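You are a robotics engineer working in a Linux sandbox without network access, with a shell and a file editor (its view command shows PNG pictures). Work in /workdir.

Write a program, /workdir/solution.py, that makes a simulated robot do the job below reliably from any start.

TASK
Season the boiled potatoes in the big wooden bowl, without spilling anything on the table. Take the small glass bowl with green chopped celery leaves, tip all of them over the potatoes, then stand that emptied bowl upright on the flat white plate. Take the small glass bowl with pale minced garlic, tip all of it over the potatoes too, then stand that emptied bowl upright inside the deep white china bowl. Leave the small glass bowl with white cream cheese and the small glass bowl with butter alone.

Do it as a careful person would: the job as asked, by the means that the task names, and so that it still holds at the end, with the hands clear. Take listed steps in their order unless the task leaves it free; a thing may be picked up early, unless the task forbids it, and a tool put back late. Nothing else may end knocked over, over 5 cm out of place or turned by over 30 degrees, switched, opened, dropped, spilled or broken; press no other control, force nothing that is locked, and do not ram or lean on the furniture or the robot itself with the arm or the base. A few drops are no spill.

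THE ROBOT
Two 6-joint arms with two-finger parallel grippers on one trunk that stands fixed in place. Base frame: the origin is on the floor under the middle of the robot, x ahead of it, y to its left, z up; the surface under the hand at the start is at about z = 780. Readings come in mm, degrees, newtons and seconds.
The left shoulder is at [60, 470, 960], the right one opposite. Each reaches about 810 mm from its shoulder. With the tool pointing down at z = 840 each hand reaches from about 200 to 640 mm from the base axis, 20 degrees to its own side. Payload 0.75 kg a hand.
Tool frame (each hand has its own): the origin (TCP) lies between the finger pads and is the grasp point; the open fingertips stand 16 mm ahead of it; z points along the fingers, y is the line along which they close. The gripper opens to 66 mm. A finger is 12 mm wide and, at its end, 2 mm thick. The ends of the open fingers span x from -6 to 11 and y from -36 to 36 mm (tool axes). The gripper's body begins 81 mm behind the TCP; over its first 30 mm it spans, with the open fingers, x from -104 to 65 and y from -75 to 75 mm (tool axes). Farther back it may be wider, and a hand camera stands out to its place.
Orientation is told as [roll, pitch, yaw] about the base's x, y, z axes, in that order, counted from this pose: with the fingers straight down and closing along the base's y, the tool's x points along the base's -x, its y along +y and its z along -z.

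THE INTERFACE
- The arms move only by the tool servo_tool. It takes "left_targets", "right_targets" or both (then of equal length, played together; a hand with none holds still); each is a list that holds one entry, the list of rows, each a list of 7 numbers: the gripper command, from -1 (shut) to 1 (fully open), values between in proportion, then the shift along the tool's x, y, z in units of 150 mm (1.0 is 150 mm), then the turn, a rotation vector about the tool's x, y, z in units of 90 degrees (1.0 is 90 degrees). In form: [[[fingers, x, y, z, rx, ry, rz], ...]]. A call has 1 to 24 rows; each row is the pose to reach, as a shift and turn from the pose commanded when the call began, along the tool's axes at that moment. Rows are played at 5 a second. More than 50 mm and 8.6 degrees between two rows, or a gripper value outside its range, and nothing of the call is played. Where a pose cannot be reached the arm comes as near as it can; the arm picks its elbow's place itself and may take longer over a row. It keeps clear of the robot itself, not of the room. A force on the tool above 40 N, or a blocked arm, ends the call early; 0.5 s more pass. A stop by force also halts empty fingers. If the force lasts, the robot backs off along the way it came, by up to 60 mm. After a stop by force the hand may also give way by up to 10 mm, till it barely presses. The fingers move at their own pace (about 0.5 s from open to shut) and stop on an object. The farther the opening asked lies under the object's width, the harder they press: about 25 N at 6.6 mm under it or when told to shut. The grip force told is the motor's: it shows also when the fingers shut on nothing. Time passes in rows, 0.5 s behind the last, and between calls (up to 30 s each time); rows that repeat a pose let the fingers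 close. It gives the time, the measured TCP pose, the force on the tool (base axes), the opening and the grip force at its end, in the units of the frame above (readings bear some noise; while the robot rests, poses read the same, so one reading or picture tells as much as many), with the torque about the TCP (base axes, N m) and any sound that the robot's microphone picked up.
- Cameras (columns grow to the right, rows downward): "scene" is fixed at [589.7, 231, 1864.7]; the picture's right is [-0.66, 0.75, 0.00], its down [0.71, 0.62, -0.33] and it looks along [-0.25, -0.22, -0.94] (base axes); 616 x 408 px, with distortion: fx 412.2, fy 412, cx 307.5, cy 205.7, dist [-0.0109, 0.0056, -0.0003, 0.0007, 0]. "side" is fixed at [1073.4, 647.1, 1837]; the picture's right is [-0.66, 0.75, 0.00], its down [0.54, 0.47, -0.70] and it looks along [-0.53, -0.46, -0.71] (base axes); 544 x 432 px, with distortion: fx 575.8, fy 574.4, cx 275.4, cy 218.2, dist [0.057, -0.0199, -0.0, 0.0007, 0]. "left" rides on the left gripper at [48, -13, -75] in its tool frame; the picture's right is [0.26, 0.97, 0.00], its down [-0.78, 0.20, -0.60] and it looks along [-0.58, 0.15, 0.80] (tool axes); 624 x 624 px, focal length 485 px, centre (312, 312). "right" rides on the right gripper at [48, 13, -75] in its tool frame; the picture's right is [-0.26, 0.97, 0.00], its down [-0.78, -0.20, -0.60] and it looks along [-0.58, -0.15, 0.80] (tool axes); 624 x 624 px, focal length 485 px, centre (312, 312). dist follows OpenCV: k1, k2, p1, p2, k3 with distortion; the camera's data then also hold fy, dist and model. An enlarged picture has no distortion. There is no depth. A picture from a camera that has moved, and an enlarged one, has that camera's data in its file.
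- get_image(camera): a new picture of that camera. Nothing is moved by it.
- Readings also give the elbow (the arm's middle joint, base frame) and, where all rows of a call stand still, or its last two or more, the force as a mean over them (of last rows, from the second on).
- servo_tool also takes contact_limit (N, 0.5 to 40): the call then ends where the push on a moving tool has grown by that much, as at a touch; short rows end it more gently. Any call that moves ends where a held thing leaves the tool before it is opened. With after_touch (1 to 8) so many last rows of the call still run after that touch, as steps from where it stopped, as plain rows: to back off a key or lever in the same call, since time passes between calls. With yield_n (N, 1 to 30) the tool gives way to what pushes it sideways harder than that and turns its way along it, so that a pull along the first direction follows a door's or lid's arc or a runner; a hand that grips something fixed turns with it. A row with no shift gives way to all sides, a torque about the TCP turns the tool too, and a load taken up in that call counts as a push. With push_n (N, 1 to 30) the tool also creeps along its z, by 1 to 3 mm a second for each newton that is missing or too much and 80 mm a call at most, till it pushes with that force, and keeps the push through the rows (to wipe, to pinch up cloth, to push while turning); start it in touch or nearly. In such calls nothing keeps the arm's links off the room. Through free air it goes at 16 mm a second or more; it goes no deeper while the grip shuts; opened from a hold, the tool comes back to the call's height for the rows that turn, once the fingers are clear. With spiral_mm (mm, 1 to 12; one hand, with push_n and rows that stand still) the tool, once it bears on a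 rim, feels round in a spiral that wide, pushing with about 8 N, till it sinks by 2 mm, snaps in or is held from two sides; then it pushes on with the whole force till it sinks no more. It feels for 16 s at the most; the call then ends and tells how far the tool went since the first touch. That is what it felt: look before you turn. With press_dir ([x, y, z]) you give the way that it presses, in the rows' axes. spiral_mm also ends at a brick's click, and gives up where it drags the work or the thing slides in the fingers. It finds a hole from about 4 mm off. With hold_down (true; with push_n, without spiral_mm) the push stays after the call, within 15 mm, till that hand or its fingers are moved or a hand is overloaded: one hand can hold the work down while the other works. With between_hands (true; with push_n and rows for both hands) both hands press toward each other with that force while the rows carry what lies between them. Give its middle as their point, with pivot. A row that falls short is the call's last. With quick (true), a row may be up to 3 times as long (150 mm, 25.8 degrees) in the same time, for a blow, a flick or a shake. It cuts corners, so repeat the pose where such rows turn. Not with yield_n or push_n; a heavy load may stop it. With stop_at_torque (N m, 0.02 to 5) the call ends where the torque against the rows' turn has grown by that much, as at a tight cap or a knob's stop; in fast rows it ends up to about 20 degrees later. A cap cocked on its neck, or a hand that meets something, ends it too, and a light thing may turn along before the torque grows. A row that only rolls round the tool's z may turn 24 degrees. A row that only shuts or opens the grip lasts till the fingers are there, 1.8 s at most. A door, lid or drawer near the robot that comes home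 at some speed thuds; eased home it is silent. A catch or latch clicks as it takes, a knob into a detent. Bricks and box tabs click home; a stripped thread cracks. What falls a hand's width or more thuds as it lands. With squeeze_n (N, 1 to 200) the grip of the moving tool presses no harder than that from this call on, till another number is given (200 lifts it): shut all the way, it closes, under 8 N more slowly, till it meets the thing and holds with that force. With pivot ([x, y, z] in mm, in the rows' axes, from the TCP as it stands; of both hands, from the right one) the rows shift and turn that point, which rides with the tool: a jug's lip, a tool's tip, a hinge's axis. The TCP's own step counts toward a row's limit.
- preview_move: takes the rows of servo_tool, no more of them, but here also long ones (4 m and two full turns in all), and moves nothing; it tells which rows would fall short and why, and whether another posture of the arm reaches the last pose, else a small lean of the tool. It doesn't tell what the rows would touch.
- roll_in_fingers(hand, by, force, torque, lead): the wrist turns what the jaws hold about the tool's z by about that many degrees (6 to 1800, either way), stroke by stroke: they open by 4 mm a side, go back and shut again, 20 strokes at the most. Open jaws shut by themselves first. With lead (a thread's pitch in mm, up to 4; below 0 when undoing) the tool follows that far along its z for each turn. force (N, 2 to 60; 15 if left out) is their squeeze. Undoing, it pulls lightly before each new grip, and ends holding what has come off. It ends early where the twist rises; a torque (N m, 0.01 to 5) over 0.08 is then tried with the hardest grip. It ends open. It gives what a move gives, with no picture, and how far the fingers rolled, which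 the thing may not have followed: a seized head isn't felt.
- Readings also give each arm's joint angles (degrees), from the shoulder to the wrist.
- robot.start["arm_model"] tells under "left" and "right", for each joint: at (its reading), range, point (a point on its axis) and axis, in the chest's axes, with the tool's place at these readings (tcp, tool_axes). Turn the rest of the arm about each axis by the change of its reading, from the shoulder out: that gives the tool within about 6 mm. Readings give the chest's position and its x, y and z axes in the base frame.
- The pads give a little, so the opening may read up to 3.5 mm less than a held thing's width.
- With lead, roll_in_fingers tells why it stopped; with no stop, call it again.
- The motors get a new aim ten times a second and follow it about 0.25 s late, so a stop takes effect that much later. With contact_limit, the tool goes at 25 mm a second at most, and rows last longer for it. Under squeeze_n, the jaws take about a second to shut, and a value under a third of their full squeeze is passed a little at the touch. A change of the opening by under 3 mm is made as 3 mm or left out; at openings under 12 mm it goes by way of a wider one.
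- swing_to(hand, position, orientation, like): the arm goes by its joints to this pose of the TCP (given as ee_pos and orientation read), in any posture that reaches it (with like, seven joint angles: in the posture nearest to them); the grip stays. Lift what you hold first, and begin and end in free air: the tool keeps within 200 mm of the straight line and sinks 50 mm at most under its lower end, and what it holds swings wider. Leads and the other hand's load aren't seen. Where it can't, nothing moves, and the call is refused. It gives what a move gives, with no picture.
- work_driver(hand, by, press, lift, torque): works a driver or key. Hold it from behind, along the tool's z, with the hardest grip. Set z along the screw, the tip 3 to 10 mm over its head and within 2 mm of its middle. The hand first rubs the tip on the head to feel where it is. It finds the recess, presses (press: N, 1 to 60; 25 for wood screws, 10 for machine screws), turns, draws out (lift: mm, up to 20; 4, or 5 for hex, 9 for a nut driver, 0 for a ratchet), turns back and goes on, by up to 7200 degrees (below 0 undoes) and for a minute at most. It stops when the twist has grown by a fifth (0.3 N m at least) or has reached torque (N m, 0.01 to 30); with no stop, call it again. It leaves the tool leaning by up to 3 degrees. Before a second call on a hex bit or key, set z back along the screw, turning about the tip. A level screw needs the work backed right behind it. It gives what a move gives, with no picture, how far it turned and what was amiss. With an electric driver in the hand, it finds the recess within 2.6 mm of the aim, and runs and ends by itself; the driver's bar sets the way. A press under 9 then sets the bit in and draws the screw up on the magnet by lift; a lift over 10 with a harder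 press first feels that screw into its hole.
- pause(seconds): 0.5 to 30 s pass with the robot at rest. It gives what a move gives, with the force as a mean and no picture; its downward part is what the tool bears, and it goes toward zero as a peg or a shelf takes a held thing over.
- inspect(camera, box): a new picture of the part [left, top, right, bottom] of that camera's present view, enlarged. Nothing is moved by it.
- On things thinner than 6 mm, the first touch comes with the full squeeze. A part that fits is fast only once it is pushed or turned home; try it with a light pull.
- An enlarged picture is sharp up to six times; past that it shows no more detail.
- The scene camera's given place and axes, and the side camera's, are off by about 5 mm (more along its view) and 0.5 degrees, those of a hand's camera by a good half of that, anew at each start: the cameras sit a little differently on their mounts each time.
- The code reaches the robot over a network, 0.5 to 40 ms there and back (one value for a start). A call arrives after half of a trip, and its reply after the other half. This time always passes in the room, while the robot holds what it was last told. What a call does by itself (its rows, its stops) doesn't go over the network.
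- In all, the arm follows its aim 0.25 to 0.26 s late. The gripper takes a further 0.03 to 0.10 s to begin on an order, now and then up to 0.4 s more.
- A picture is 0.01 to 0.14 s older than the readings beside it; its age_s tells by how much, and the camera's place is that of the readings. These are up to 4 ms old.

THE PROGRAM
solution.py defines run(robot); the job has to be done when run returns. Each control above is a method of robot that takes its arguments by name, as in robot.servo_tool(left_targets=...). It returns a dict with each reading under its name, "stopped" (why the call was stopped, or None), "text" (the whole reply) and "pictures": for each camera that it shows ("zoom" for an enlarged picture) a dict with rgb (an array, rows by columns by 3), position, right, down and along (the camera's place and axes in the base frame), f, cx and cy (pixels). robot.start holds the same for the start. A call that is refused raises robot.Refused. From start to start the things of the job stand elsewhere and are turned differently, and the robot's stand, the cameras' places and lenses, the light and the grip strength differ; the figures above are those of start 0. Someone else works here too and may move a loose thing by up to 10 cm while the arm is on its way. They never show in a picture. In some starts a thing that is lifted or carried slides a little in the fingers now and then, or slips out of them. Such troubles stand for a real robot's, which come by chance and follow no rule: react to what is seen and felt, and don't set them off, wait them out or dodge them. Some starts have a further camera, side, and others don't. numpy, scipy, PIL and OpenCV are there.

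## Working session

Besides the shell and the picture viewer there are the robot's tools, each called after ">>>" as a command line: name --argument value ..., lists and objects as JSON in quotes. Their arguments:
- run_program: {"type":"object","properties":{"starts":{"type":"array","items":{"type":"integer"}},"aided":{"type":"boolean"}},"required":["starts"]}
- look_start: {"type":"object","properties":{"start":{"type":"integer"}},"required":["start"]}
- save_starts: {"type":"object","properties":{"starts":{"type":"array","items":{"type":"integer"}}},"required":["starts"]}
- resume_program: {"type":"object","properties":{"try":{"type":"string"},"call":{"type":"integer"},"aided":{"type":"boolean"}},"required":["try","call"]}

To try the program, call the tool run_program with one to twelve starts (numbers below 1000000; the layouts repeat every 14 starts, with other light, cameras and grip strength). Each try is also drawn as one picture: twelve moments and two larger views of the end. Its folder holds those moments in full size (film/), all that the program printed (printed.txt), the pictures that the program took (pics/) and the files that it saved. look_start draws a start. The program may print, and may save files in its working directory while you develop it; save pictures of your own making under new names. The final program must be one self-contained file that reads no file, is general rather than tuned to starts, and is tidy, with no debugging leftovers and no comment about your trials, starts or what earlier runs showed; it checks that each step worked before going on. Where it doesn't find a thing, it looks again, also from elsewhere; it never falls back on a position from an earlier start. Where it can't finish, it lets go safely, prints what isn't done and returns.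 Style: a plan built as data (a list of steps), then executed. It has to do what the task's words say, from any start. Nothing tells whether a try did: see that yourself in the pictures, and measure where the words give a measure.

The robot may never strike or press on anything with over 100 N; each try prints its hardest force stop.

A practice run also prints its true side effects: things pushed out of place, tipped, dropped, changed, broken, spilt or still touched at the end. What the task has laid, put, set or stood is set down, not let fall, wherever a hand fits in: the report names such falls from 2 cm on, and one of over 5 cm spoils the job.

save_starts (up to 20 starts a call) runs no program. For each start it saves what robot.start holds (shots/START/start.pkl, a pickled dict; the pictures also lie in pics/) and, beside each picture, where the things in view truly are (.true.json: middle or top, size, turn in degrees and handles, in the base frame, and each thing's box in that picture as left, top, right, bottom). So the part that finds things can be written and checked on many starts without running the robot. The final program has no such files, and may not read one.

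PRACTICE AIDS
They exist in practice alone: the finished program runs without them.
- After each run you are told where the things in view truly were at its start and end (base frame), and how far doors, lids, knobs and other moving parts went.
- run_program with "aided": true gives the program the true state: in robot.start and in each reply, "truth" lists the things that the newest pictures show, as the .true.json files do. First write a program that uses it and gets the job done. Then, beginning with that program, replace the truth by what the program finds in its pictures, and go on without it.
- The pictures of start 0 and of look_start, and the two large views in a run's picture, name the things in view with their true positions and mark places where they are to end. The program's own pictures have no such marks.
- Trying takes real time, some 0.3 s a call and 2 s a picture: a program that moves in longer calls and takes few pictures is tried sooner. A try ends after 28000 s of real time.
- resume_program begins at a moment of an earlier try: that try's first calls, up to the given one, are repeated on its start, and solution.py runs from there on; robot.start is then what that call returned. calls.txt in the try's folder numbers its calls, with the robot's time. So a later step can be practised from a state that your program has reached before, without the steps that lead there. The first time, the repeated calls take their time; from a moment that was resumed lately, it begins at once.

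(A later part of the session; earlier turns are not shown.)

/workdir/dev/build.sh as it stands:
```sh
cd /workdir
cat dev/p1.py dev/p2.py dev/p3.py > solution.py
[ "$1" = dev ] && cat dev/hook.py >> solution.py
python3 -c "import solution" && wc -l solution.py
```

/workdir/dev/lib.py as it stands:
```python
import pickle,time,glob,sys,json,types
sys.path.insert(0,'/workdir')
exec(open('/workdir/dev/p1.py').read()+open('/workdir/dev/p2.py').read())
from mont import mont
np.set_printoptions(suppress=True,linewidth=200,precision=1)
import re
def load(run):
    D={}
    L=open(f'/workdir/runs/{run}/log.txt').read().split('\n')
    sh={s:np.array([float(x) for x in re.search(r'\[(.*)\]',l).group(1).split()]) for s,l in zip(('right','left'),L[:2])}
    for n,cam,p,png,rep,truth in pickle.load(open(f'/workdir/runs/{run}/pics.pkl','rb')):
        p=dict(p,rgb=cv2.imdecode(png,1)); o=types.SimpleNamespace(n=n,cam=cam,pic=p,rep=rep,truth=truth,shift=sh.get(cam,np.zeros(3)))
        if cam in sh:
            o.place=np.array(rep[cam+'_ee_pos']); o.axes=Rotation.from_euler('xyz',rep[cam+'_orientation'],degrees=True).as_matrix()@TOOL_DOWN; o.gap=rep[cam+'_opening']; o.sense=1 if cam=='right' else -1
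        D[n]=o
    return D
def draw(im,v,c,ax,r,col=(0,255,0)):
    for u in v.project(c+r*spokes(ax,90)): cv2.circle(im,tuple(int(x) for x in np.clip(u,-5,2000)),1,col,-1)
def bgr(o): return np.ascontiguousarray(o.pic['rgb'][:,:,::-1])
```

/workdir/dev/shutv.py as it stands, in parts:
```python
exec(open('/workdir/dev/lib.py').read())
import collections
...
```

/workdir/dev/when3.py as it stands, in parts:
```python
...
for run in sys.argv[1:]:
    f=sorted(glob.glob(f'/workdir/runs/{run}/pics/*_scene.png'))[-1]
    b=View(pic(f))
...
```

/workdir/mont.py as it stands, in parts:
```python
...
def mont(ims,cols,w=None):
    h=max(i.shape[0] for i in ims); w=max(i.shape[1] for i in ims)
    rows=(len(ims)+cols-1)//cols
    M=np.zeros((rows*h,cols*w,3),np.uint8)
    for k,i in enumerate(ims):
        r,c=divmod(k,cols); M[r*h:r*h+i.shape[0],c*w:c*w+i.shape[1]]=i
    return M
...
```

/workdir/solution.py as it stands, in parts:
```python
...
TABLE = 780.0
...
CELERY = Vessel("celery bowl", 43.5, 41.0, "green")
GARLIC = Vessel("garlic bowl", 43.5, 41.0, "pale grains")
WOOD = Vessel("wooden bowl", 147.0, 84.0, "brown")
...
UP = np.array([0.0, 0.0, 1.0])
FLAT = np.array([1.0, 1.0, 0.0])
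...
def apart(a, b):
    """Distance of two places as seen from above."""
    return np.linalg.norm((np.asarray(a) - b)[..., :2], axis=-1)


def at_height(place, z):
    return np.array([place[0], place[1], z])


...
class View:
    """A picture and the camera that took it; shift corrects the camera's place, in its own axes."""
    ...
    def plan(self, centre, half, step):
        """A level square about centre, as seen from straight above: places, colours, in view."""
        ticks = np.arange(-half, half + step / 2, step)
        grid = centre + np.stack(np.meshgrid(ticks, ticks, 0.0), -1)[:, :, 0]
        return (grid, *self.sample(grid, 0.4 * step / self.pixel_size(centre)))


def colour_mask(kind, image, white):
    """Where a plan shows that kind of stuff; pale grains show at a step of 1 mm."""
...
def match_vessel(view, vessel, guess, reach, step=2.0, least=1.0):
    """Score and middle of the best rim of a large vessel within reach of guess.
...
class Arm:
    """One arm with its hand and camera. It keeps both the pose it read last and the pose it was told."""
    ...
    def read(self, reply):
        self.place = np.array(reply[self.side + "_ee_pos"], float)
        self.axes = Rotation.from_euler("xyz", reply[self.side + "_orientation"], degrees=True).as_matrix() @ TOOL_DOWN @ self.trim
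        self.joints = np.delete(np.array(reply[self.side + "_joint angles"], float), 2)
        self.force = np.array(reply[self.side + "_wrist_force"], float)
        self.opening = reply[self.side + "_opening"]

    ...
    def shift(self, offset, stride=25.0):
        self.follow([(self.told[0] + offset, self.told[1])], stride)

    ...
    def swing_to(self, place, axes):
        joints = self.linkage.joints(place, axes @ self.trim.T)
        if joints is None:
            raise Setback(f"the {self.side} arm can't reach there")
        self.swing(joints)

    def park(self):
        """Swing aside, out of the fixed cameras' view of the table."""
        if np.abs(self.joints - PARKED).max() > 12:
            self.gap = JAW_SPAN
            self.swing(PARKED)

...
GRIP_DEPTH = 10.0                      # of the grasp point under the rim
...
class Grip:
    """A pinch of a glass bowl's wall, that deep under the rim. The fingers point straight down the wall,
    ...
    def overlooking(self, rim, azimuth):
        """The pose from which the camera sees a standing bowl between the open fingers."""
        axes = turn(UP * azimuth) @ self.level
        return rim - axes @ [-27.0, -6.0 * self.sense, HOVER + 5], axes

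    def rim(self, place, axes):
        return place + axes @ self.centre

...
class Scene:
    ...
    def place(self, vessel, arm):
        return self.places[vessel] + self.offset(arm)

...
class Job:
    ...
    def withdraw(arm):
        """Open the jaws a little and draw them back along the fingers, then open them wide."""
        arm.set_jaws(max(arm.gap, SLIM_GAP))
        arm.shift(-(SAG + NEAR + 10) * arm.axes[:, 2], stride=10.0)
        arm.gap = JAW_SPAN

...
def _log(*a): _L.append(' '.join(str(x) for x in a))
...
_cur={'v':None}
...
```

>>> run_program --starts '[54,59]' --aided true

```text
start 54: the program ran to its end; ended at 366 s after 366 calls; force stops 0; side effects: none; picture: runs/053_start54/film.png
truly, at the start (base frame, mm): small glass bowl middle [550.0, -230.0, 801.0], turned -90.0 degrees; wooden bowl middle [530.0, 0.0, 822.0], turned -90.0 degrees; side plate middle [395.0, -240.0, 790.0], turned -90.0 degrees; small glass bowl middle [540.0, 230.0, 801.0], turned -90.0 degrees; serving dish middle [402.0, 280.0, 814.0], turned -88.0 degrees; serving spoon middle [434.0, -4.0, 845.0], turned -134.0 degrees; potato piece middle [457.0, 11.0, 798.0], turned -89.0 degrees; potato piece middle [471.0, 25.0, 795.0], turned -89.0 degrees; potato piece middle [481.0, -2.0, 815.0], turned -97.0 degrees; potato piece middle [520.0, 45.0, 814.0], turned -86.0 degrees; potato piece middle [473.0, -19.0, 798.0], turned -93.0 degrees; potato piece middle [502.0, 24.0, 797.0], turned -91.0 degrees; potato piece middle [513.0, 0.0, 811.0], turned -85.0 degrees; potato piece middle [509.0, -40.0, 814.0], turned -89.0 degrees; potato piece middle [534.0, 22.0, 809.0], turned -97.0 degrees; potato piece middle [498.0, -21.0,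 794.0], turned -89.0 degrees
truly, at the end (base frame, mm): small glass bowl middle [578.0, -288.0, 801.0], turned 144.0 degrees; wooden bowl middle [530.0, 0.0, 822.0], turned -90.0 degrees; side plate middle [395.0, -241.0, 790.0], turned -89.0 degrees; small glass bowl middle [540.0, 230.0, 801.0], turned -90.0 degrees; serving dish middle [402.0, 280.0, 814.0], turned -88.0 degrees; potato piece middle [539.0, -93.0, 807.0], turned -90.0 degrees; potato piece middle [548.0, -81.0, 802.0], turned -95.0 degrees; potato piece middle [504.0, -75.0, 801.0], turned -92.0 degrees; potato piece middle [587.0, -68.0, 812.0], turned -89.0 degrees; potato piece middle [569.0, -68.0, 796.0], turned -99.0 degrees; potato piece middle [520.0, -66.0, 793.0], turned -90.0 degrees; potato piece middle [531.0, -61.0, 814.0], turned -83.0 degrees; potato piece middle [556.0, -59.0, 816.0], turned -80.0 degrees; potato piece middle [487.0, -59.0, 800.0], turned -90.0 degrees; potato piece middle [519.0, -46.0, 793.0], turned -90.0 degrees; potato piece middle [584.0, -48.0, 797.0], turned -70.0 degrees

start 59: the program ran to its end; ended at 350 s after 359 calls; force stops 0; side effects: none; picture: runs/053_start59/film.png
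truly, at the start (base frame, mm): small glass bowl middle [550.0, -230.0, 801.0], turned -90.0 degrees; wooden bowl middle [530.0, 0.0, 822.0], turned -90.0 degrees; side plate middle [395.0, -240.0, 790.0], turned -90.0 degrees; small glass bowl middle [545.0, 264.0, 801.0], turned 3.0 degrees; serving dish middle [366.0, 296.0, 814.0], turned -111.0 degrees; serving spoon middle [434.0, -4.0, 845.0], turned -134.0 degrees; potato piece middle [487.0, -59.0, 800.0], turned -90.0 degrees; potato piece middle [457.0, 11.0, 798.0], turned -89.0 degrees; potato piece middle [481.0, -2.0, 815.0], turned -97.0 degrees; potato piece middle [473.0, -19.0, 798.0], turned -93.0 degrees; potato piece middle [504.0, -75.0, 801.0], turned -92.0 degrees; potato piece middle [509.0, -40.0, 814.0], turned -89.0 degrees; potato piece middle [471.0, 25.0, 795.0], turned -89.0 degrees; potato piece middle [520.0, 45.0, 814.0], turned -86.0 degrees; potato piece middle [494.0, -38.0, 794.0], turned -98.0 degrees; potato piece middle [531.0, -61.0, 814.0], turned -83.0 degrees
truly, at the end (base frame, mm): small glass bowl middle [503.0, -272.0, 801.0], turned -119.0 degrees; wooden bowl middle [530.0, 0.0, 822.0], turned -90.0 degrees; side plate middle [364.0, -239.0, 790.0], turned -100.0 degrees; small glass bowl middle [545.0, 264.0, 801.0], turned 3.0 degrees; serving dish middle [366.0, 296.0, 814.0], turned -111.0 degrees; potato piece middle [539.0, -93.0, 807.0], turned -90.0 degrees; potato piece middle [504.0, -75.0, 801.0], turned -92.0 degrees; potato piece middle [548.0, -81.0, 802.0], turned -95.0 degrees; potato piece middle [487.0, -59.0, 800.0], turned -90.0 degrees; potato piece middle [520.0, -66.0, 793.0], turned -90.0 degrees; potato piece middle [531.0, -61.0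, 814.0], turned -83.0 degrees; potato piece middle [556.0, -59.0, 816.0], turned -80.0 degrees; potato piece middle [509.0, -40.0, 814.0], turned -89.0 degrees; potato piece middle [587.0, -68.0, 812.0], turned -89.0 degrees; potato piece middle [494.0, -38.0, 794.0], turned -98.0 degrees; potato piece middle [540.0, -38.0, 814.0], turned -91.0 degrees
```

```bash
cd /workdir && python3 dev/shutv.py 053_start54 053_start59; grep -E "rows|BEFORE|SETB" runs/053_start54/log.txt | head -34; grep -c SETB runs/053*/log.txt
```

```text
54 s:16                     kept 0.04 tilt 0 1 moved [ 3. -1.  0.] gap  3.6 force 16.5 t 27.50 t0 25.50 strays 0
54 s:4:9+s:16:3             kept 0.02 tilt 0 4 moved [ 2. -4.  1.] gap  2.9 force 16.8 t 44.50 t0 40.70 strays 0
54 s:1:9+s:16:3             kept 0.00 tilt 0 0 moved [4. 0. 0.] gap  3.1 force 15.0 t 61.70 t0 57.90 strays 0
54 g:4+s:16                 kept 0.11 tilt 0 2 moved [ 2. -2.  1.] gap  2.4 force 16.5 t 79.40 t0 75.70 strays 0
54 r:0.3:12+s:16:3          kept 0.41 tilt 0 1 moved [3. 0. 0.] gap  3.6 force 17.0 t 97.20 t0 91.80 strays 1
54 s:200                    kept 0.04 tilt 9 3 moved [ 3. -1. -2.] gap  2.4 force 33.0 t 112.00 t0 109.80 strays 1
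54 s:7:9+s:16:3             kept 0.52 tilt 0 2 moved [ 5. -1.  1.] gap  4.1 force 15.9 t 128.80 t0 125.10 strays 1
54 s:16                     kept 0.12 tilt 6 1 moved [ 1.  1. -2.] gap  3.6 force 18.8 t 145.00 t0 142.80 strays 2
54 s:4:9+s:16:3             kept 0.21 tilt 0 2 moved [ 5. -1.  1.] gap  3.8 force 15.9 t 161.30 t0 157.60 strays 3
54 s:1:9+s:16:3             kept 0.07 tilt 0 1 moved [ 2. -1.  0.] gap  3.8 force 14.3 t 178.20 t0 174.50 strays 1
54 g:4+s:16                 kept 0.07 tilt 9 2 moved [ 4.  1. -3.] gap  3.6 force 15.8 t 195.10 t0 191.30 strays 1
54 r:0.3:12+s:16:3          kept 0.33 tilt 1 1 moved [ 4. -5.  0.] gap  2.9 force 16.7 t 214.00 t0 208.40 strays 1
54 s:200                    kept 0.21 tilt 2 1 moved [ 3.  0. -1.] gap  2.4 force 33.2 t 229.60 t0 227.40 strays 2
54 s:7:9+s:16:3             kept 0.06 tilt 6 3 moved [ 4. -2. -1.] gap  3.1 force 15.9 t 246.90 t0 243.10 strays 2
54 s:16                     kept 0.33 tilt 0 0 moved [ 4. -1.  0.] gap  2.9 force 16.3 t 262.10 t0 260.10 strays 4
54 s:4:9+s:16:3             kept 0.34 tilt 0 1 moved [ 3. -2.  0.] gap  3.6 force 14.4 t 277.90 t0 274.10 strays 2
54 s:1:9+s:16:3             kept 0.04 tilt 0 2 moved [ 2. -3.  1.] gap  2.9 force 14.4 t 294.80 t0 291.00 strays 2
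54 g:4+s:16                 kept 0.30 tilt 0 0 moved [2. 1. 0.] gap  3.6 force 16.8 t 311.60 t0 307.90 strays 2
54 r:0.3:12+s:16:3          kept 0.00 tilt 0 2 moved [ 4. -3.  1.] gap  3.1 force 17.0 t 330.40 t0 325.30 strays 2
54 s:200                    kept 0.31 tilt 0 2 moved [ 1. -2.  1.] gap  2.6 force 32.9 t 345.40 t0 343.40 strays 2
54 s:7:9+s:16:3             kept 0.04 tilt 0 3 moved [ 5. -2.  1.] gap  2.9 force 17.0 t 361.40 t0 357.90 strays 2
59 s:16                     kept 0.05 tilt 5 1 moved [ 1.  0. -1.] gap  2.9 force 15.7 t 28.00 t0 25.90 strays 5
59 s:4:9+s:16:3             kept 0.34 tilt 3 0 moved [ 0.  0. -1.] gap  2.6 force 14.3 t 44.10 t0 40.40 strays 4
59 s:1:9+s:16:3             kept 0.07 tilt 1 1 moved [0. 0. 0.] gap  2.9 force 15.8 t 60.60 t0 57.00 strays 1
59 g:4+s:16                 kept 0.28 tilt 0 0 moved [-1.  2.  0.] gap  3.6 force 15.8 t 77.60 t0 73.70 strays 2
59 r:0.3:12+s:16:3          kept 0.37 tilt 0 1 moved [1. 4. 0.] gap  4.0 force 16.2 t 94.30 t0 90.00 strays 3
59 s:200                    kept 0.88 tilt 0 0 moved [0. 0. 0.] gap  2.7 force 31.7 t 108.10 t0 105.90 strays 4
59 s:7:9+s:16:3             kept 0.27 tilt 1 0 moved [1. 0. 0.] gap  2.6 force 15.5 t 124.20 t0 120.60 strays 7
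59 s:16                     kept 0.51 tilt 0 1 moved [ 1. -2.  0.] gap  3.1 force 16.4 t 139.60 t0 137.40 strays 0
59 s:4:9+s:16:3             kept 0.21 tilt 6 0 moved [ 2.  1. -2.] gap  3.2 force 15.1 t 155.50 t0 151.80 strays 2
59 s:1:9+s:16:3             kept 0.59 tilt 0 1 moved [1. 0. 0.] gap  3.5 force 15.0 t 170.90 t0 167.30 strays 1
59 g:4+s:16                 kept 0.34 tilt 7 0 moved [ 0.  1. -2.] gap  3.6 force 16.7 t 186.50 t0 183.00 strays 4
59 r:0.3:12+s:16:3          kept 0.21 tilt 6 0 moved [ 1.  0. -2.] gap  3.6 force 17.0 t 204.40 t0 198.50 strays 3
59 s:200                    kept 0.41 tilt 4 2 moved [2. 0. 0.] gap  3.2 force 31.9 t 219.70 t0 217.50 strays 3
59 s:7:9+s:16:3             kept 0.23 tilt 0 0 moved [0. 1. 0.] gap  3.1 force 16.3 t 236.00 t0 232.30 strays 3
59 s:16                     kept 0.04 tilt 14 6 moved [ 3.  1. -2.] gap  3.1 force 17.0 t 249.90 t0 247.90 strays 3
59 s:4:9+s:16:3             kept 0.84 tilt 0 0 moved [2. 2. 0.] gap  3.6 force 15.4 t 265.50 t0 261.80 strays 3
59 s:1:9+s:16:3             kept 0.09 tilt 0 1 moved [ 0. -1.  0.] gap  2.6 force 16.1 t 281.80 t0 278.30 strays 2
59 g:4+s:16                 kept 0.00 tilt 0 1 moved [-1.  1.  0.] gap  3.1 force 16.3 t 297.70 t0 294.40 strays 3
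59 r:0.3:12+s:16:3          kept 0.16 tilt 5 0 moved [ 0.  0. -1.] gap  3.8 force 16.8 t 314.70 t0 310.00 strays 3
59 s:200                    kept 0.29 tilt 3 1 moved [ 2.  1. -1.] gap  3.4 force 31.9 t 328.90 t0 326.90 strays 1
59 s:7:9+s:16:3             kept 0.79 tilt 0 0 moved [-1.  0.  0.] gap  3.5 force 16.0 t 344.60 t0 341.00 strays 1
s:16                     mean kept 0.18 [0.04, 0.04, 0.05, 0.12, 0.33, 0.51]
s:4:9+s:16:3             mean kept 0.33 [0.02, 0.21, 0.21, 0.34, 0.34, 0.84]
s:1:9+s:16:3             mean kept 0.14 [0.0, 0.04, 0.07, 0.07, 0.09, 0.59]
g:4+s:16                 mean kept 0.18 [0.0, 0.08, 0.11, 0.28, 0.3, 0.34]
r:0.3:12+s:16:3          mean kept 0.25 [0.0, 0.16, 0.21, 0.32, 0.37, 0.41]
s:200                    mean kept 0.36 [0.04, 0.21, 0.29, 0.31, 0.41, 0.88]
s:7:9+s:16:3             mean kept 0.32 [0.04, 0.06, 0.23, 0.27, 0.52, 0.79]
BEFORE s:16 18 t 25.50
      rows 0.0 0.0 7 {'squeeze_n': 16.0} gap 3.6 force 16.5 t 27.50
      rows 0.0 0.0 1 {'squeeze_n': 3.0} gap 3.8 force 4.4 t 28.40
BEFORE s:4:9+s:16:3 35 t 40.70
      rows 0.0 0.0 9 {'squeeze_n': 4.0} gap 2.9 force 10.7 t 43.30
      rows 0.0 0.0 3 {'squeeze_n': 16.0} gap 2.9 force 16.8 t 44.50
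      rows 0.0 0.0 1 {'squeeze_n': 3.0} gap 3.1 force 4.2 t 45.80
BEFORE s:1:9+s:16:3 52 t 57.90
      rows 0.0 0.0 9 {'squeeze_n': 1.0} gap 3.6 force 3.3 t 60.50
      rows 0.0 0.0 3 {'squeeze_n': 16.0} gap 3.1 force 15.0 t 61.70
      rows 0.0 0.0 1 {'squeeze_n': 3.0} gap 3.4 force 4.3 t 63.00
BEFORE g:4+s:16 70 t 75.70
      rows 4.0 4.0 4 {'squeeze_n': 200.0} gap 4.1 force 0.4 t 77.30
      rows 0.0 0.0 7 {'squeeze_n': 16.0} gap 2.4 force 16.5 t 79.40
      rows 0.0 0.0 1 {'squeeze_n': 3.0} gap 2.9 force 4.4 t 80.30
BEFORE r:0.3:12+s:16:3 87 t 91.80
      rows 6.441666666666666 0.3 12 {'squeeze_n': 200.0} gap 3.4 force 32.9 t 96.10
      rows 0.0 0.0 3 {'squeeze_n': 16.0} gap 3.6 force 17.0 t 97.20
      rows 0.0 0.0 1 {'squeeze_n': 3.0} gap 3.8 force 4.5 t 98.60
BEFORE s:200 104 t 109.80
      rows 0.0 0.0 7 {'squeeze_n': 200.0} gap 2.4 force 33.0 t 112.00
      rows 0.0 0.0 1 {'squeeze_n': 3.0} gap 2.9 force 5.3 t 113.40
BEFORE s:7:9+s:16:3 120 t 125.10
      rows 0.0 0.0 9 {'squeeze_n': 7.0} gap 4.3 force 8.0 t 127.70
      rows 0.0 0.0 3 {'squeeze_n': 16.0} gap 4.1 force 15.9 t 128.80
      rows 0.0 0.0 1 {'squeeze_n': 3.0} gap 4.6 force 4.4 t 130.20
BEFORE s:16 137 t 142.80
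      rows 0.0 0.0 7 {'squeeze_n': 16.0} gap 3.6 force 18.8 t 145.00
      rows 0.0 0.0 1 {'squeeze_n': 3.0} gap 4.3 force 5.0 t 145.90
BEFORE s:4:9+s:16:3 153 t 157.60
      rows 0.0 0.0 9 {'squeeze_n': 4.0} gap 4.1 force 4.4 t 160.20
      rows 0.0 0.0 3 {'squeeze_n': 16.0} gap 3.8 force 15.9 t 161.30
      rows 0.0 0.0 1 {'squeeze_n': 3.0} gap 4.1 force 4.2 t 162.70
BEFORE s:1:9+s:16:3 170 t 174.50
runs/053_start54/log.txt:0
runs/053_start59/log.txt:0
```

View /workdir/tmp/a.png

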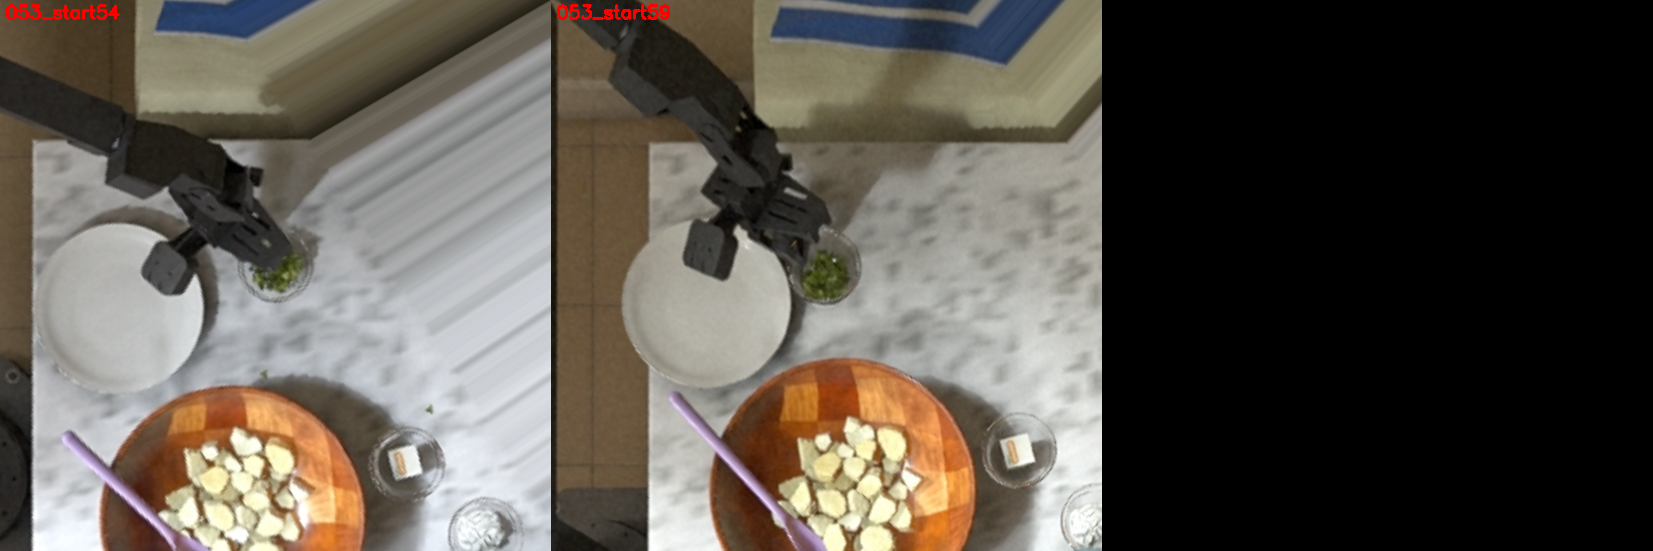

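```bash
cd /workdir
cat > dev/specks.py <<'EOF'
exec(open('/workdir/dev/lib.py').read())
def pic(f):
    j=json.load(open(f[:-4]+'.json')); j['rgb']=cv2.imread(f)[:,:,::-1]
    return j
def green(I):
    t=np.log(cv2.GaussianBlur(I,(0,0),1.2)+6); y=t[...,1]-t[...,2]-np.maximum(t[...,0]-t[...,1],0)
    return y-cv2.GaussianBlur(y,(0,0),7)
ims=[]
for run in sys.argv[1:]:
    F=sorted(glob.glob(f'/workdir/runs/{run}/pics/*_scene.png')); a,b=View(pic(F[1])),View(pic(F[-1]))
    sc,w=match_vessel(a,WOOD,np.array([480,20,WOOD.rim_z]),520)
    c=at_height(w,TABLE)+[70,-90,0]
    g,B,valid=b.plan(c,330,1.5); A=a.plan(c,330,1.5)[1]
    d=green(B)-np.maximum(cv2.dilate(green(A),np.ones((3,3))),0)
    wood=cv2.dilate(cv2.morphologyEx(colour_mask('brown',A,a.white).astype(np.uint8),cv2.MORPH_OPEN,np.ones((5,5))),np.ones((7,7)))>0
    ok=valid&~wood&(apart(g,w)>150)&(cv2.erode(B.mean(-1),np.ones((15,15)))>35)&(g[...,1]>w[1]-405)&(g[...,0]>w[0]-235)
    n,lab,st,ce=cv2.connectedComponentsWithStats(((d>0.07)&ok).astype(np.uint8))
    found=[]
    for i in range(1,n):
        x,y=ce[i].astype(int); s=d[lab==i].max()
        if st[i,4]>=4 and st[i,4]<70 and s>0.085:
            found.append(((g[y,x]-w)[:2].round().tolist(),round(float(s),2)))
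            P=[np.pad(I,((20,20),(20,20),(0,0)))[y:y+40,x:x+40] for I in (A,B)]
            im=cv2.resize((255*(np.hstack(P)/255.)**0.8).astype(np.uint8)[:,:,::-1],None,fx=2.5,fy=2.5); cv2.putText(im,run.replace('start',''),(2,12),0,0.45,(0,0,255),1); ims.append(im)
    print(run,found)
if ims: cv2.imwrite('/workdir/tmp/a.png',mont(ims,6))
EOF
python3 dev/specks.py $(cd runs; ls -d 007* 013* 016* 017* 026* 034* 035* 036* 037* 038* 039* 040* 043*) | grep -v '\[\]$'
for r in 017_start30 026_start20; do sed -n '/    def pinch/,/        return rim/p' runs/$r/solution.py | tail -16; done
```

```text
007_start20 [([157.0, -117.0], 0.09)]
007_start24 [([-132.0, -298.0], 0.14)]
007_start25 [([-72.0, 231.0], 0.1)]
013_start20 [([-5.0, -358.0], 0.36), ([172.0, -308.0], 0.28), ([132.0, -276.0], 0.24), ([154.0, -264.0], 0.36), ([118.0, -248.0], 0.36), ([136.0, -198.0], 0.24), ([136.0, -176.0], 0.29), ([148.0, -160.0], 0.3), ([176.0, -158.0], 0.22), ([182.0, -110.0], 0.36), ([266.0, -82.0], 0.37)]
013_start25 [([163.0, -74.0], 0.09)]
013_start27 [([120.0, 98.0], 0.11), ([109.0, 201.0], 0.1), ([112.0, 213.0], 0.09)]
016_start25 [([80.0, -351.0], 0.24), ([8.0, -306.0], 0.12), ([187.0, -303.0], 0.15), ([126.0, -278.0], 0.17), ([178.0, -279.0], 0.23), ([84.0, -262.0], 0.12), ([128.0, -244.0], 0.15), ([80.0, -237.0], 0.13), ([112.0, -236.0], 0.13), ([72.0, -224.0], 0.13), ([103.0, -216.0], 0.15), ([86.0, -213.0], 0.19), ([230.0, -195.0], 0.1)]
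016_start27 [([208.0, -174.0], 0.2), ([325.0, -108.0], 0.23)]
017_start28 [([118.0, -250.0], 0.13), ([115.0, -201.0], 0.13), ([43.0, -170.0], 0.1)]
017_start29 [([79.0, -248.0], 0.16)]
017_start31 [([162.0, -219.0], 0.21), ([130.0, -176.0], 0.29)]
017_start34 [([-118.0, -138.0], 0.14)]
026_start25 [([186.0, 20.0], 0.09)]
043_start49 [([-108.0, 238.0], 0.1)]
043_start50 [([168.0, -273.0], 0.36)]
043_start51 [([289.0, -310.0], 0.17)]
043_start54 [([28.0, -291.0], 0.22)]
043_start59 [([206.0, -312.0], 0.27)]

        arm.gap = WIDE_GAP
        come_to(NEAR + 20, NEAR)
        rim = self.spot_glass(arm.look(), rim, 14, height_known=True)[0]
        arm.gap = SLIM_GAP if tight else WIDE_GAP
        come_to(NEAR - 15, 15)
        rim = self.spot_glass(arm.look(), rim, 10, height_known=True)[0]
        place, axes = grip.upright(rim, azimuth)
        if abs((place - arm.place) @ axes[:, 1]) > 5:
            come_to(13)
        arm.set_jaws(NARROW_GAP)
        come_to(6, 0)
        arm.set_jaws(0.0)
        if not EMPTY_JAWS < arm.opening < NARROW_GAP or arm.place[2] > place[2] + 8:
            raise Setback("the fingers didn't get the glass bowl's wall")
        return rim

        arm.gap = WIDE_GAP
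        come_to(NEAR + 20, NEAR)
        rim = self.spot_glass(arm.look(), rim, 14, height_known=True)[0]
        arm.gap = SLIM_GAP if tight else WIDE_GAP
        come_to(NEAR - 15, 15)
        rim = self.spot_glass(arm.look(), rim, 10, height_known=True)[0]
        place, axes = grip.upright(rim, azimuth)
        if abs((place - arm.place) @ axes[:, 1]) > 5:
            come_to(13)
        arm.set_jaws(NARROW_GAP)
        come_to(6, 0)
        arm.shut_jaws()
        if not EMPTY_JAWS < arm.opening < NARROW_GAP or arm.place[2] > place[2] + 8:
            raise Setback("the fingers didn't get the glass bowl's wall")
        return rim
```

View /workdir/tmp/a.png

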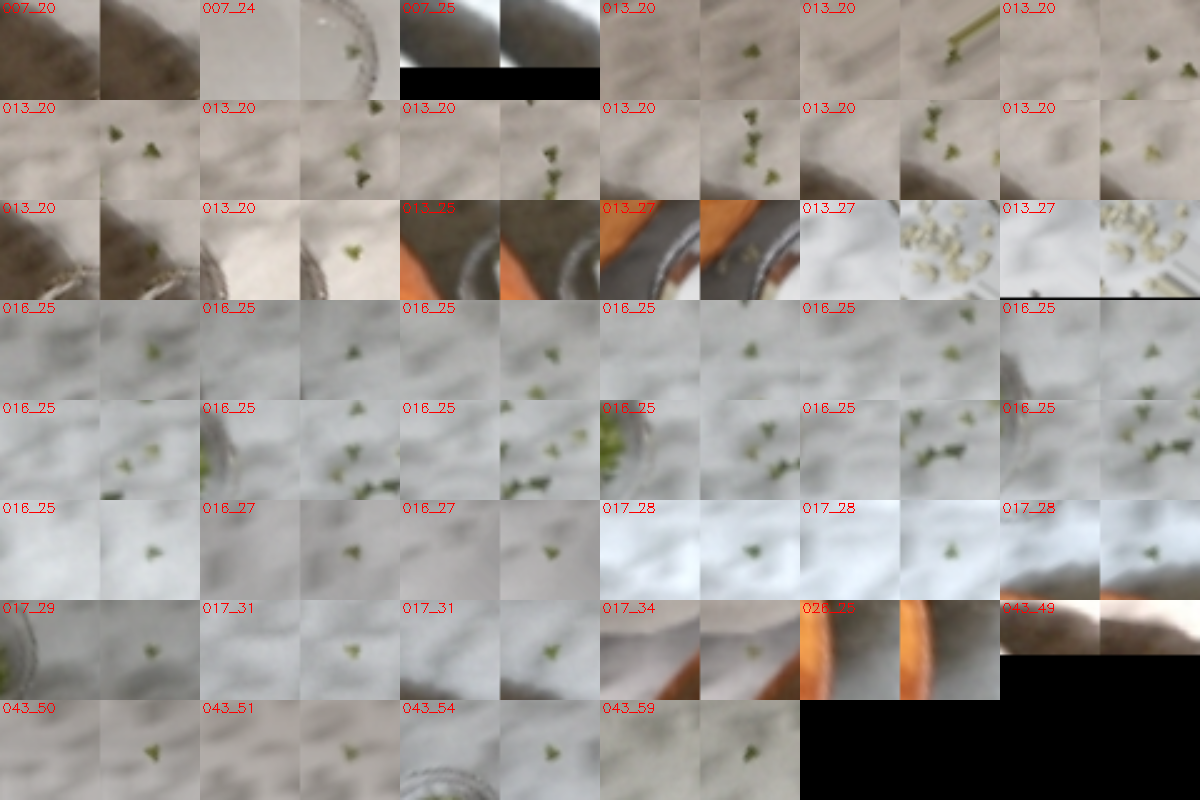

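```bash
cd /workdir && cat > dev/cmp.py <<'EOF'
exec(open('/workdir/dev/lib.py').read())
def J(f): return json.load(open(f[:-4]+'.json'))
for s,pre in ((50,'050'),(52,'051'),(54,'047'),(59,'052'),(55,None)):
    a=J(sorted(glob.glob(f'/workdir/runs/043_start{s}/pics/*_right.png'))[4]); D=load(f'044_start{s}'); R=[o for o in D.values() if o.cam=='right']
    print(s,'after: 043',np.array(a['position']),'044',np.array(R[-1].pic['position']),end=' ')
    if pre: print('before: 043',np.array(J(sorted(glob.glob(f'/workdir/runs/{pre}_start{s}/pics/*_right.png'))[-1])['position']),'044',np.array(R[-3].pic['position']))
print()
for r in ('043_start50','044_start50','043_start52','044_start52','026_start20','026_start26','034_start36'):
    T=[l.split() for l in open(f'/workdir/runs/{r}/calls.txt')]; t=[float(x[1]) for x in T]
    print(r,' '.join('%s%.1f'%(x[3][0],b-a) for x,a,b in zip(T[1:],t,t[1:]) if 18<b<33))
EOF
python3 dev/cmp.py; diff <(sed -n '/    def play/,/    def follow/p;/def set_jaws/,/def calibrate/p' runs/026_start20/solution.py) <(sed -n '/    def play/,/    def follow/p;/def set_jaws/,/def calibrate/p' dev/final_043.py); grep -h -B1 -A0 "r n7" runs/026*/log.txt runs/034*/log.txt | grep -E "r n7" | awk '$6<830' | sed -E 's/ q \[[^]]*\]//; s/\[ +/[/g; s/ +/ /g' | head -40
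```

```text
50 after: 043 [ 569.7 -254.6  876.7] 044 [ 570.9 -255.1  877.4] before: 043 [ 568.9 -255.7  876.5] 044 [ 569.8 -256.   876.4]
52 after: 043 [ 567.3 -321.5  874.1] 044 [ 568.5 -321.4  872.5] before: 043 [ 566.  -323.2  872.5] 044 [ 567.2 -322.3  872.2]
54 after: 043 [ 528.2 -324.6  874.6] 044 [ 528.7 -323.3  873.4] before: 043 [ 527.3 -325.3  874.2] 044 [ 527.5 -325.1  872.3]
59 after: 043 [ 514.7 -304.   876.8] 044 [ 513.4 -303.3  876.2] before: 043 [ 513.1 -305.5  876.2] 044 [ 511.1 -305.4  874.3]
55 after: 043 [ 569.1 -261.7  877. ] 044 [ 569.1 -261.6  876.7] 
043_start50 s1.9 s0.7 g0.0 s1.1 s1.1 g0.0 s1.6 s0.8 s0.7 s2.2 g0.0 s4.6 g0.0 g0.2
044_start50 s2.2 g0.0 s2.0 s0.7 g0.0 s1.1 s1.1 g0.0 g0.1 g0.0 s1.6 g0.0 g0.1 s0.7 g0.0 g0.1 s0.7 g0.0 g0.0 s2.2 g0.0 g0.0 g0.1
043_start52 s2.1 s0.7 g0.0 s1.2 s1.1 g0.0 s1.7 s0.7 s0.8 s1.9 g0.0 s4.1 g0.1 g0.1
044_start52 s1.3 g0.1 s2.1 s0.7 g0.0 s1.2 s1.1 g0.0 g0.1 g0.0 s1.7 g0.1 g0.0 s0.8 g0.0 g0.0 s0.8 g0.0 g0.1 s2.1 g0.1 g0.0 g0.1
026_start20 s2.3 g0.1 s2.2 s0.9 g0.0 s1.1 s0.9 g0.0 s1.7 s0.8 s0.7 s1.9 g0.0
026_start26 s2.1 s0.9 g0.1 s1.1 s0.9 g0.1 s1.7 s0.7 s0.8 s2.1 g0.0 s4.5 g0.0 g0.2
034_start36 s2.1 s1.0 g0.0 s1.1 s1.2 g0.0 s0.8 s1.6 s0.7 s0.8 s2.1 g0.0 s4.5 g0.0 g0.2
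 #20 r n7 [521.4 -198.2 810.3] lag [1.2 3.7 8.8] [1.1 -0.7 -0.1] F [-7. -3.9 6.4] gap 3.3 res 7.1 t 30
 #64 r n7 [375.3 -219. 816. ] lag [-0.8 2. 4.9] [0.8 -0.2 -0.1] F [-8.7 -5.4 2.8] gap 3.0 res 3.6 t 101
 #19 r n7 [569.6 -205.4 810.5] lag [0.3 -2.1 -0.6] [-0.9 -0.2 0.3] F [-3.8 -1.2 6.3] gap 3.6 res 2.3 t 28
 #18 r n7 [527.3 -255.7 811.7] lag [0. -5.3 -2.3] [-1. -0. -0.3] F [-8.4 -3.6 2.7] gap 3.7 res -0.0 t 27
 #19 r n7 [568.1 -195.3 808.8] lag [-1.6 1.1 3.6] [0.5 0.3 -0.1] F [-12.1 -7.6 3.4] gap 3.0 res 3.2 t 30
 #18 r n7 [521.9 -250.1 813. ] lag [-0.2 1.8 2.6] [0.5 -0. 0. ] F [-13.1 -6.1 3.2] gap 3.6 res 2.6 t 29
 #18 r n7 [470.9 -252.8 811.7] lag [-1.3 1.3 2.4] [0.5 0.3 -0.1] F [-12.3 -5.4 1.9] gap 3.5 res 2.0 t 28
 #9 r n7 [495.2 -259.5 867.6] lag [1.2 2.8 7.2] [1. -0. 0.3] F [3.1 0.9 6.9] gap 33.8 res 6.5 t 21
 #18 r n7 [514. -241.4 806.8] lag [-1.7 1.3 4. ] [0.7 0.3 0.2] F [-9.5 -4. 5.4] gap 3.8 res 4.3 t 29
 #19 r n7 [573. -254.4 814. ] lag [2.3 -4.1 2.2] [-0.6 -0.5 -0. ] F [-12.5 -4.3 5.9] gap 3.5 res 3.5 t 28
 #65 r n7 [417.7 -280.9 815.9] lag [0.7 -4.2 -0.8] [-0.9 -0.2 0.2] F [-9.9 -4.6 3.6] gap 4.4 res 1.1 t 99
 #20 r n7 [562. -195.6 817.1] lag [4.7 -3.5 3.6] [-0.6 -0.9 0. ] F [4.3 0.7 7.4] gap 2.5 res 4.9 t 28
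 #19 r n7 [519. -259.7 814.4] lag [5.5 2.8 10.7] [1. -1.2 -0.2] F [-2.8 -2.3 8.3] gap 5.1 res 8.8 t 29
 #20 r n7 [566.3 -256.3 816.1] lag [1.9 -1.9 2.4] [-0.6 -0.5 -0.2] F [1.7 1.1 6.7] gap 4.1 res 4.0 t 28
 #60 r n7 [560.2 -259.3 816.2] lag [2.6 -3. 2.4] [-0.4 -0.8 -0.1] F [9.4 3. 7.1] gap 3.0 res 4.2 t 77
 #20 r n7 [566.7 -208.2 810.4] lag [3.3 6.6 10. ] [1.3 -0.7 0.4] F [3. 1.6 8.6] gap 4.6 res 8.6 t 30
 #19 r n7 [521.6 -263.5 813.6] lag [5.1 -3. 5.6] [-0.4 -1.3 -0.2] F [5.3 1.1 9. ] gap 4.4 res 6.6 t 29
 #60 r n7 [512.8 -274.6 813.1] lag [2.7 -0.7 3.3] [-0.8 -1. 0.2] F [3.9 1.6 7.6] gap 3.5 res 4.8 t 80
 #99 r n7 [509.8 -282.1 813.9] lag [7.2 -1.5 7.5] [-0.5 -1.7 0. ] F [0. -1.2 12.1] gap 4.7 res 8.8 t 129
 #20 r n7 [567.8 -202.7 813.4] lag [4. 6. 13.3] [1.5 -1.2 0.2] F [0.7 1.8 7.7] gap 4.3 res 9.9 t 29
 #60 r n7 [563.7 -210.4 810.9] lag [2.6 4.6 8.8] [1.1 -0.6 0.1] F [-1.2 -0.6 6.9] gap 4.9 res 7.3 t 81
 #19 r n7 [519.3 -255.9 812.8] lag [4. 5. 9.7] [1.2 -1. 0.2] F [-0.1 -0.7 7.4] gap 4.8 res 8.0 t 30
 #19 r n7 [470.7 -260.5 814.7] lag [5. 5.4 11.6] [1.4 -1.2 -0. ] F [3.9 2.2 10.7] gap 5.0 res 10.2 t 29
 #19 r n7 [514.9 -252. 810. ] lag [3.2 6.3 11.2] [1.3 -0.9 0.2] F [0.1 0.3 8.7] gap 3.1 res 9.2 t 29
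 #19 r n7 [515.4 -248.5 811.4] lag [4.7 0. 6.8] [-0.5 -1.4 0.6] F [-6.2 -1.1 7.2] gap 3.9 res 6.4 t 28
 #19 r n7 [469.8 -258.6 810.8] lag [3.5 4.7 7.9] [1. -1. 0.3] F [3.7 1.7 9.2] gap 4.4 res 7.8 t 30
 #19 r n7 [473.3 -212.7 807. ] lag [3.6 0.3 4.4] [-0.1 -0.9 0.3] F [3.1 1.7 8.6] gap 3.6 res 5.8 t 28
```

```bash
cd /workdir
for r in runs/02[6-9]* runs/03* runs/04[0-2]*; do [ -f $r/log.txt ] && echo $(basename $r) $(grep -h "grip .* ->" $r/log.txt | sed 's/ *grip //' | tr '\n' '|'); done; cat dev/dep.py | head -30
cat > dev/shut2.py <<'EOF'

# ---- experiment: repeated pinches with a given depth and offset along the wall
_V=open('/workdir/tmp/variants').read().split()
_pinch=Job.pinch; _up=Grip.upright; _cur={'d':GRIP_DEPTH,'x':0.0}
def _up2(self,rim,azimuth):
    p,a=_up(self,rim,azimuth); return p+a@[_cur['x'],0,_cur['d']-GRIP_DEPTH],a
_shut=Arm.shut_jaws
def _shut2(self):
    self.robot.get_image(camera=self.side); _log('BEFORE',_cur['v'],_S['n'],'t %.2f'%_S['t'])
    _shut(self)
    self.robot.get_image(camera=self.side); _log('AFTER',_cur['v'],_S['n'])
Arm.shut_jaws=_shut2
def _pinch2(self,arm,azimuth,rim,tight):
    home=rim; Grip.upright=_up2
    for v in _V[1:]:
        for i in range(int(_V[0])):
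            d,x=[float(a) for a in v.split(':')]; az=azimuth+(0,-24,24,-12,12)[i%5]
            side=np.sign((home-rim)@_up(Grip(arm.sense),rim,az)[1][:,0]+1e-6)
            _cur.update(v=v,d=d,x=x*side)
            try: rim=_pinch(self,arm,az,rim,tight)
            except Setback as e: _log('SETBACK',e)
            _log('DEPTH %.1f'%(rim[2]-arm.place[2]))
            arm.shift(FLAT*np.clip(home-rim,-8,8)); rim=rim+FLAT*np.clip(home-rim,-8,8)
            Job.withdraw(arm)
        arm.shift(80*UP); arm.park(); self.robot.get_image(camera='scene'); _log('PHASE',v,_S['n']); arm.swing_to(*Grip(arm.sense).overlooking(rim,azimuth))
    arm.park()
    raise KeyboardInterrupt
Job.pinch=_pinch2
_run2=_run
def _run(p):
    try: _run2(p)
    except KeyboardInterrupt: pass
PLAN=[s for s in PLAN if s.action=='take' and s.glass is (GARLIC if 'GARLIC' in open('/workdir/tmp/which').read() else CELERY)]
EOF
echo "12 2:6 15:0" > tmp/variants; sh dev/build.sh dev; cat dev/shut2.py >> solution.py
```

```text
026_start20 8.1 -> 6.1 |9.8 -> 9.8 nomatch|
026_start25 6.8 -> 2.8 |8.2 -> 8.2 nomatch|
026_start26 9.1 -> 9.1 nomatch|7.3 -> 3.3 |
026_start27 9.9 -> 5.9 |8.6 -> 6.6 |
026_start28 10.0 -> 10.0 nomatch|9.4 -> 9.4 nomatch|
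026_start29 9.2 -> 9.2 |9.5 -> 3.5 |
026_start31 9.3 -> 9.3 nomatch|9.5 -> 9.5 nomatch|
026_start35 7.4 -> 3.4 |9.6 -> 9.6 |
034_start36 3.1 -> 1.1 |4.7 -> 4.7 nomatch|
034_start37 6.3 -> 6.3 nomatch|8.2 -> 8.2 |
034_start38 6.6 -> -7.4 |7.1 -> 3.1 |7.5 -> 7.5 nomatch|
034_start39 6.9 -> 0.9 |7.5 -> 3.5 |
034_start40 6.5 -> -11.5 |7.4 -> -2.6 |5.0 -> 5.0 nomatch|7.2 -> 1.2 |
034_start41 5.0 -> -7.0 |8.0 -> 8.0 nomatch|6.4 -> 2.4 |
034_start42 7.0 -> 7.0 nomatch|7.2 -> 7.2 nomatch|
034_start43 6.3 -> 6.3 nomatch|5.9 -> -6.1 |7.1 -> 7.1 nomatch|
034_start44 6.2 -> 0.2 |5.4 -> 5.4 nomatch|
034_start45 6.9 -> 6.9 nomatch|5.7 -> 5.7 nomatch|
034_start46 7.8 -> -0.2 |7.6 -> 7.6 nomatch|
034_start47 7.7 -> 3.7 |6.1 -> 6.1 nomatch|
035_start0 10.1 -> 8.1 |8.1 -> 8.1 |10.2 -> 10.2 |
036_start21 9.4 -> 7.4 |9.3 -> 7.3 |7.3 -> 7.3 |
037_start22 9.0 -> 9.0 |10.0 -> 10.0 |
038_start35 7.2 -> 3.2 |8.5 -> 8.5 |
039_start24
040_start30 9.1 -> 5.1 |
041_start24
042_start24 8.9 -> 6.9 |8.9 -> 8.9 nomatch|8.9 -> 6.9 |6.9 -> 6.9 |6.9 -> 6.9 |6.9 -> 6.9 |6.9 -> 6.9 |
import re,sys,numpy as np
for run in sys.argv[1:]:
    L=open(f'/workdir/runs/{run}/log.txt').read().split('\n'); out=[]; gap=66; rimz=0; pend=None; d0=0; g0=0; prev=None
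    for l in L:
        m=re.match(r'\s+#(\d+) ([lr]) n(\d+) \[([^\]]*)\].*gap ([\d.-]+)',l)
        if m:
            z=float(m.group(4).split()[2]); g=float(m.group(5))
            if g<5.5 and gap>5.5: d0=rimz-z; g0=g
            if g>10 and gap<5.5: pend=(m.group(2),d0,prev,g0,gap)
            gap=g; prev=z
        m=re.match(r'\s+fit_glass\s+[\d.]+ \[([^\]]*)\]',l)
        if m:
            rimz=float(m.group(1).split()[2])
            if pend: out.append('%s %.0f->%.0f (g %.1f %.1f)'%(pend[0],pend[1],rimz-pend[2],pend[3],pend[4])); pend=None
        if 'leftovers' in l and 'True' in l: out[-1]+=' LEFT'
    print(run,' | '.join(out))
1166 solution.py
```

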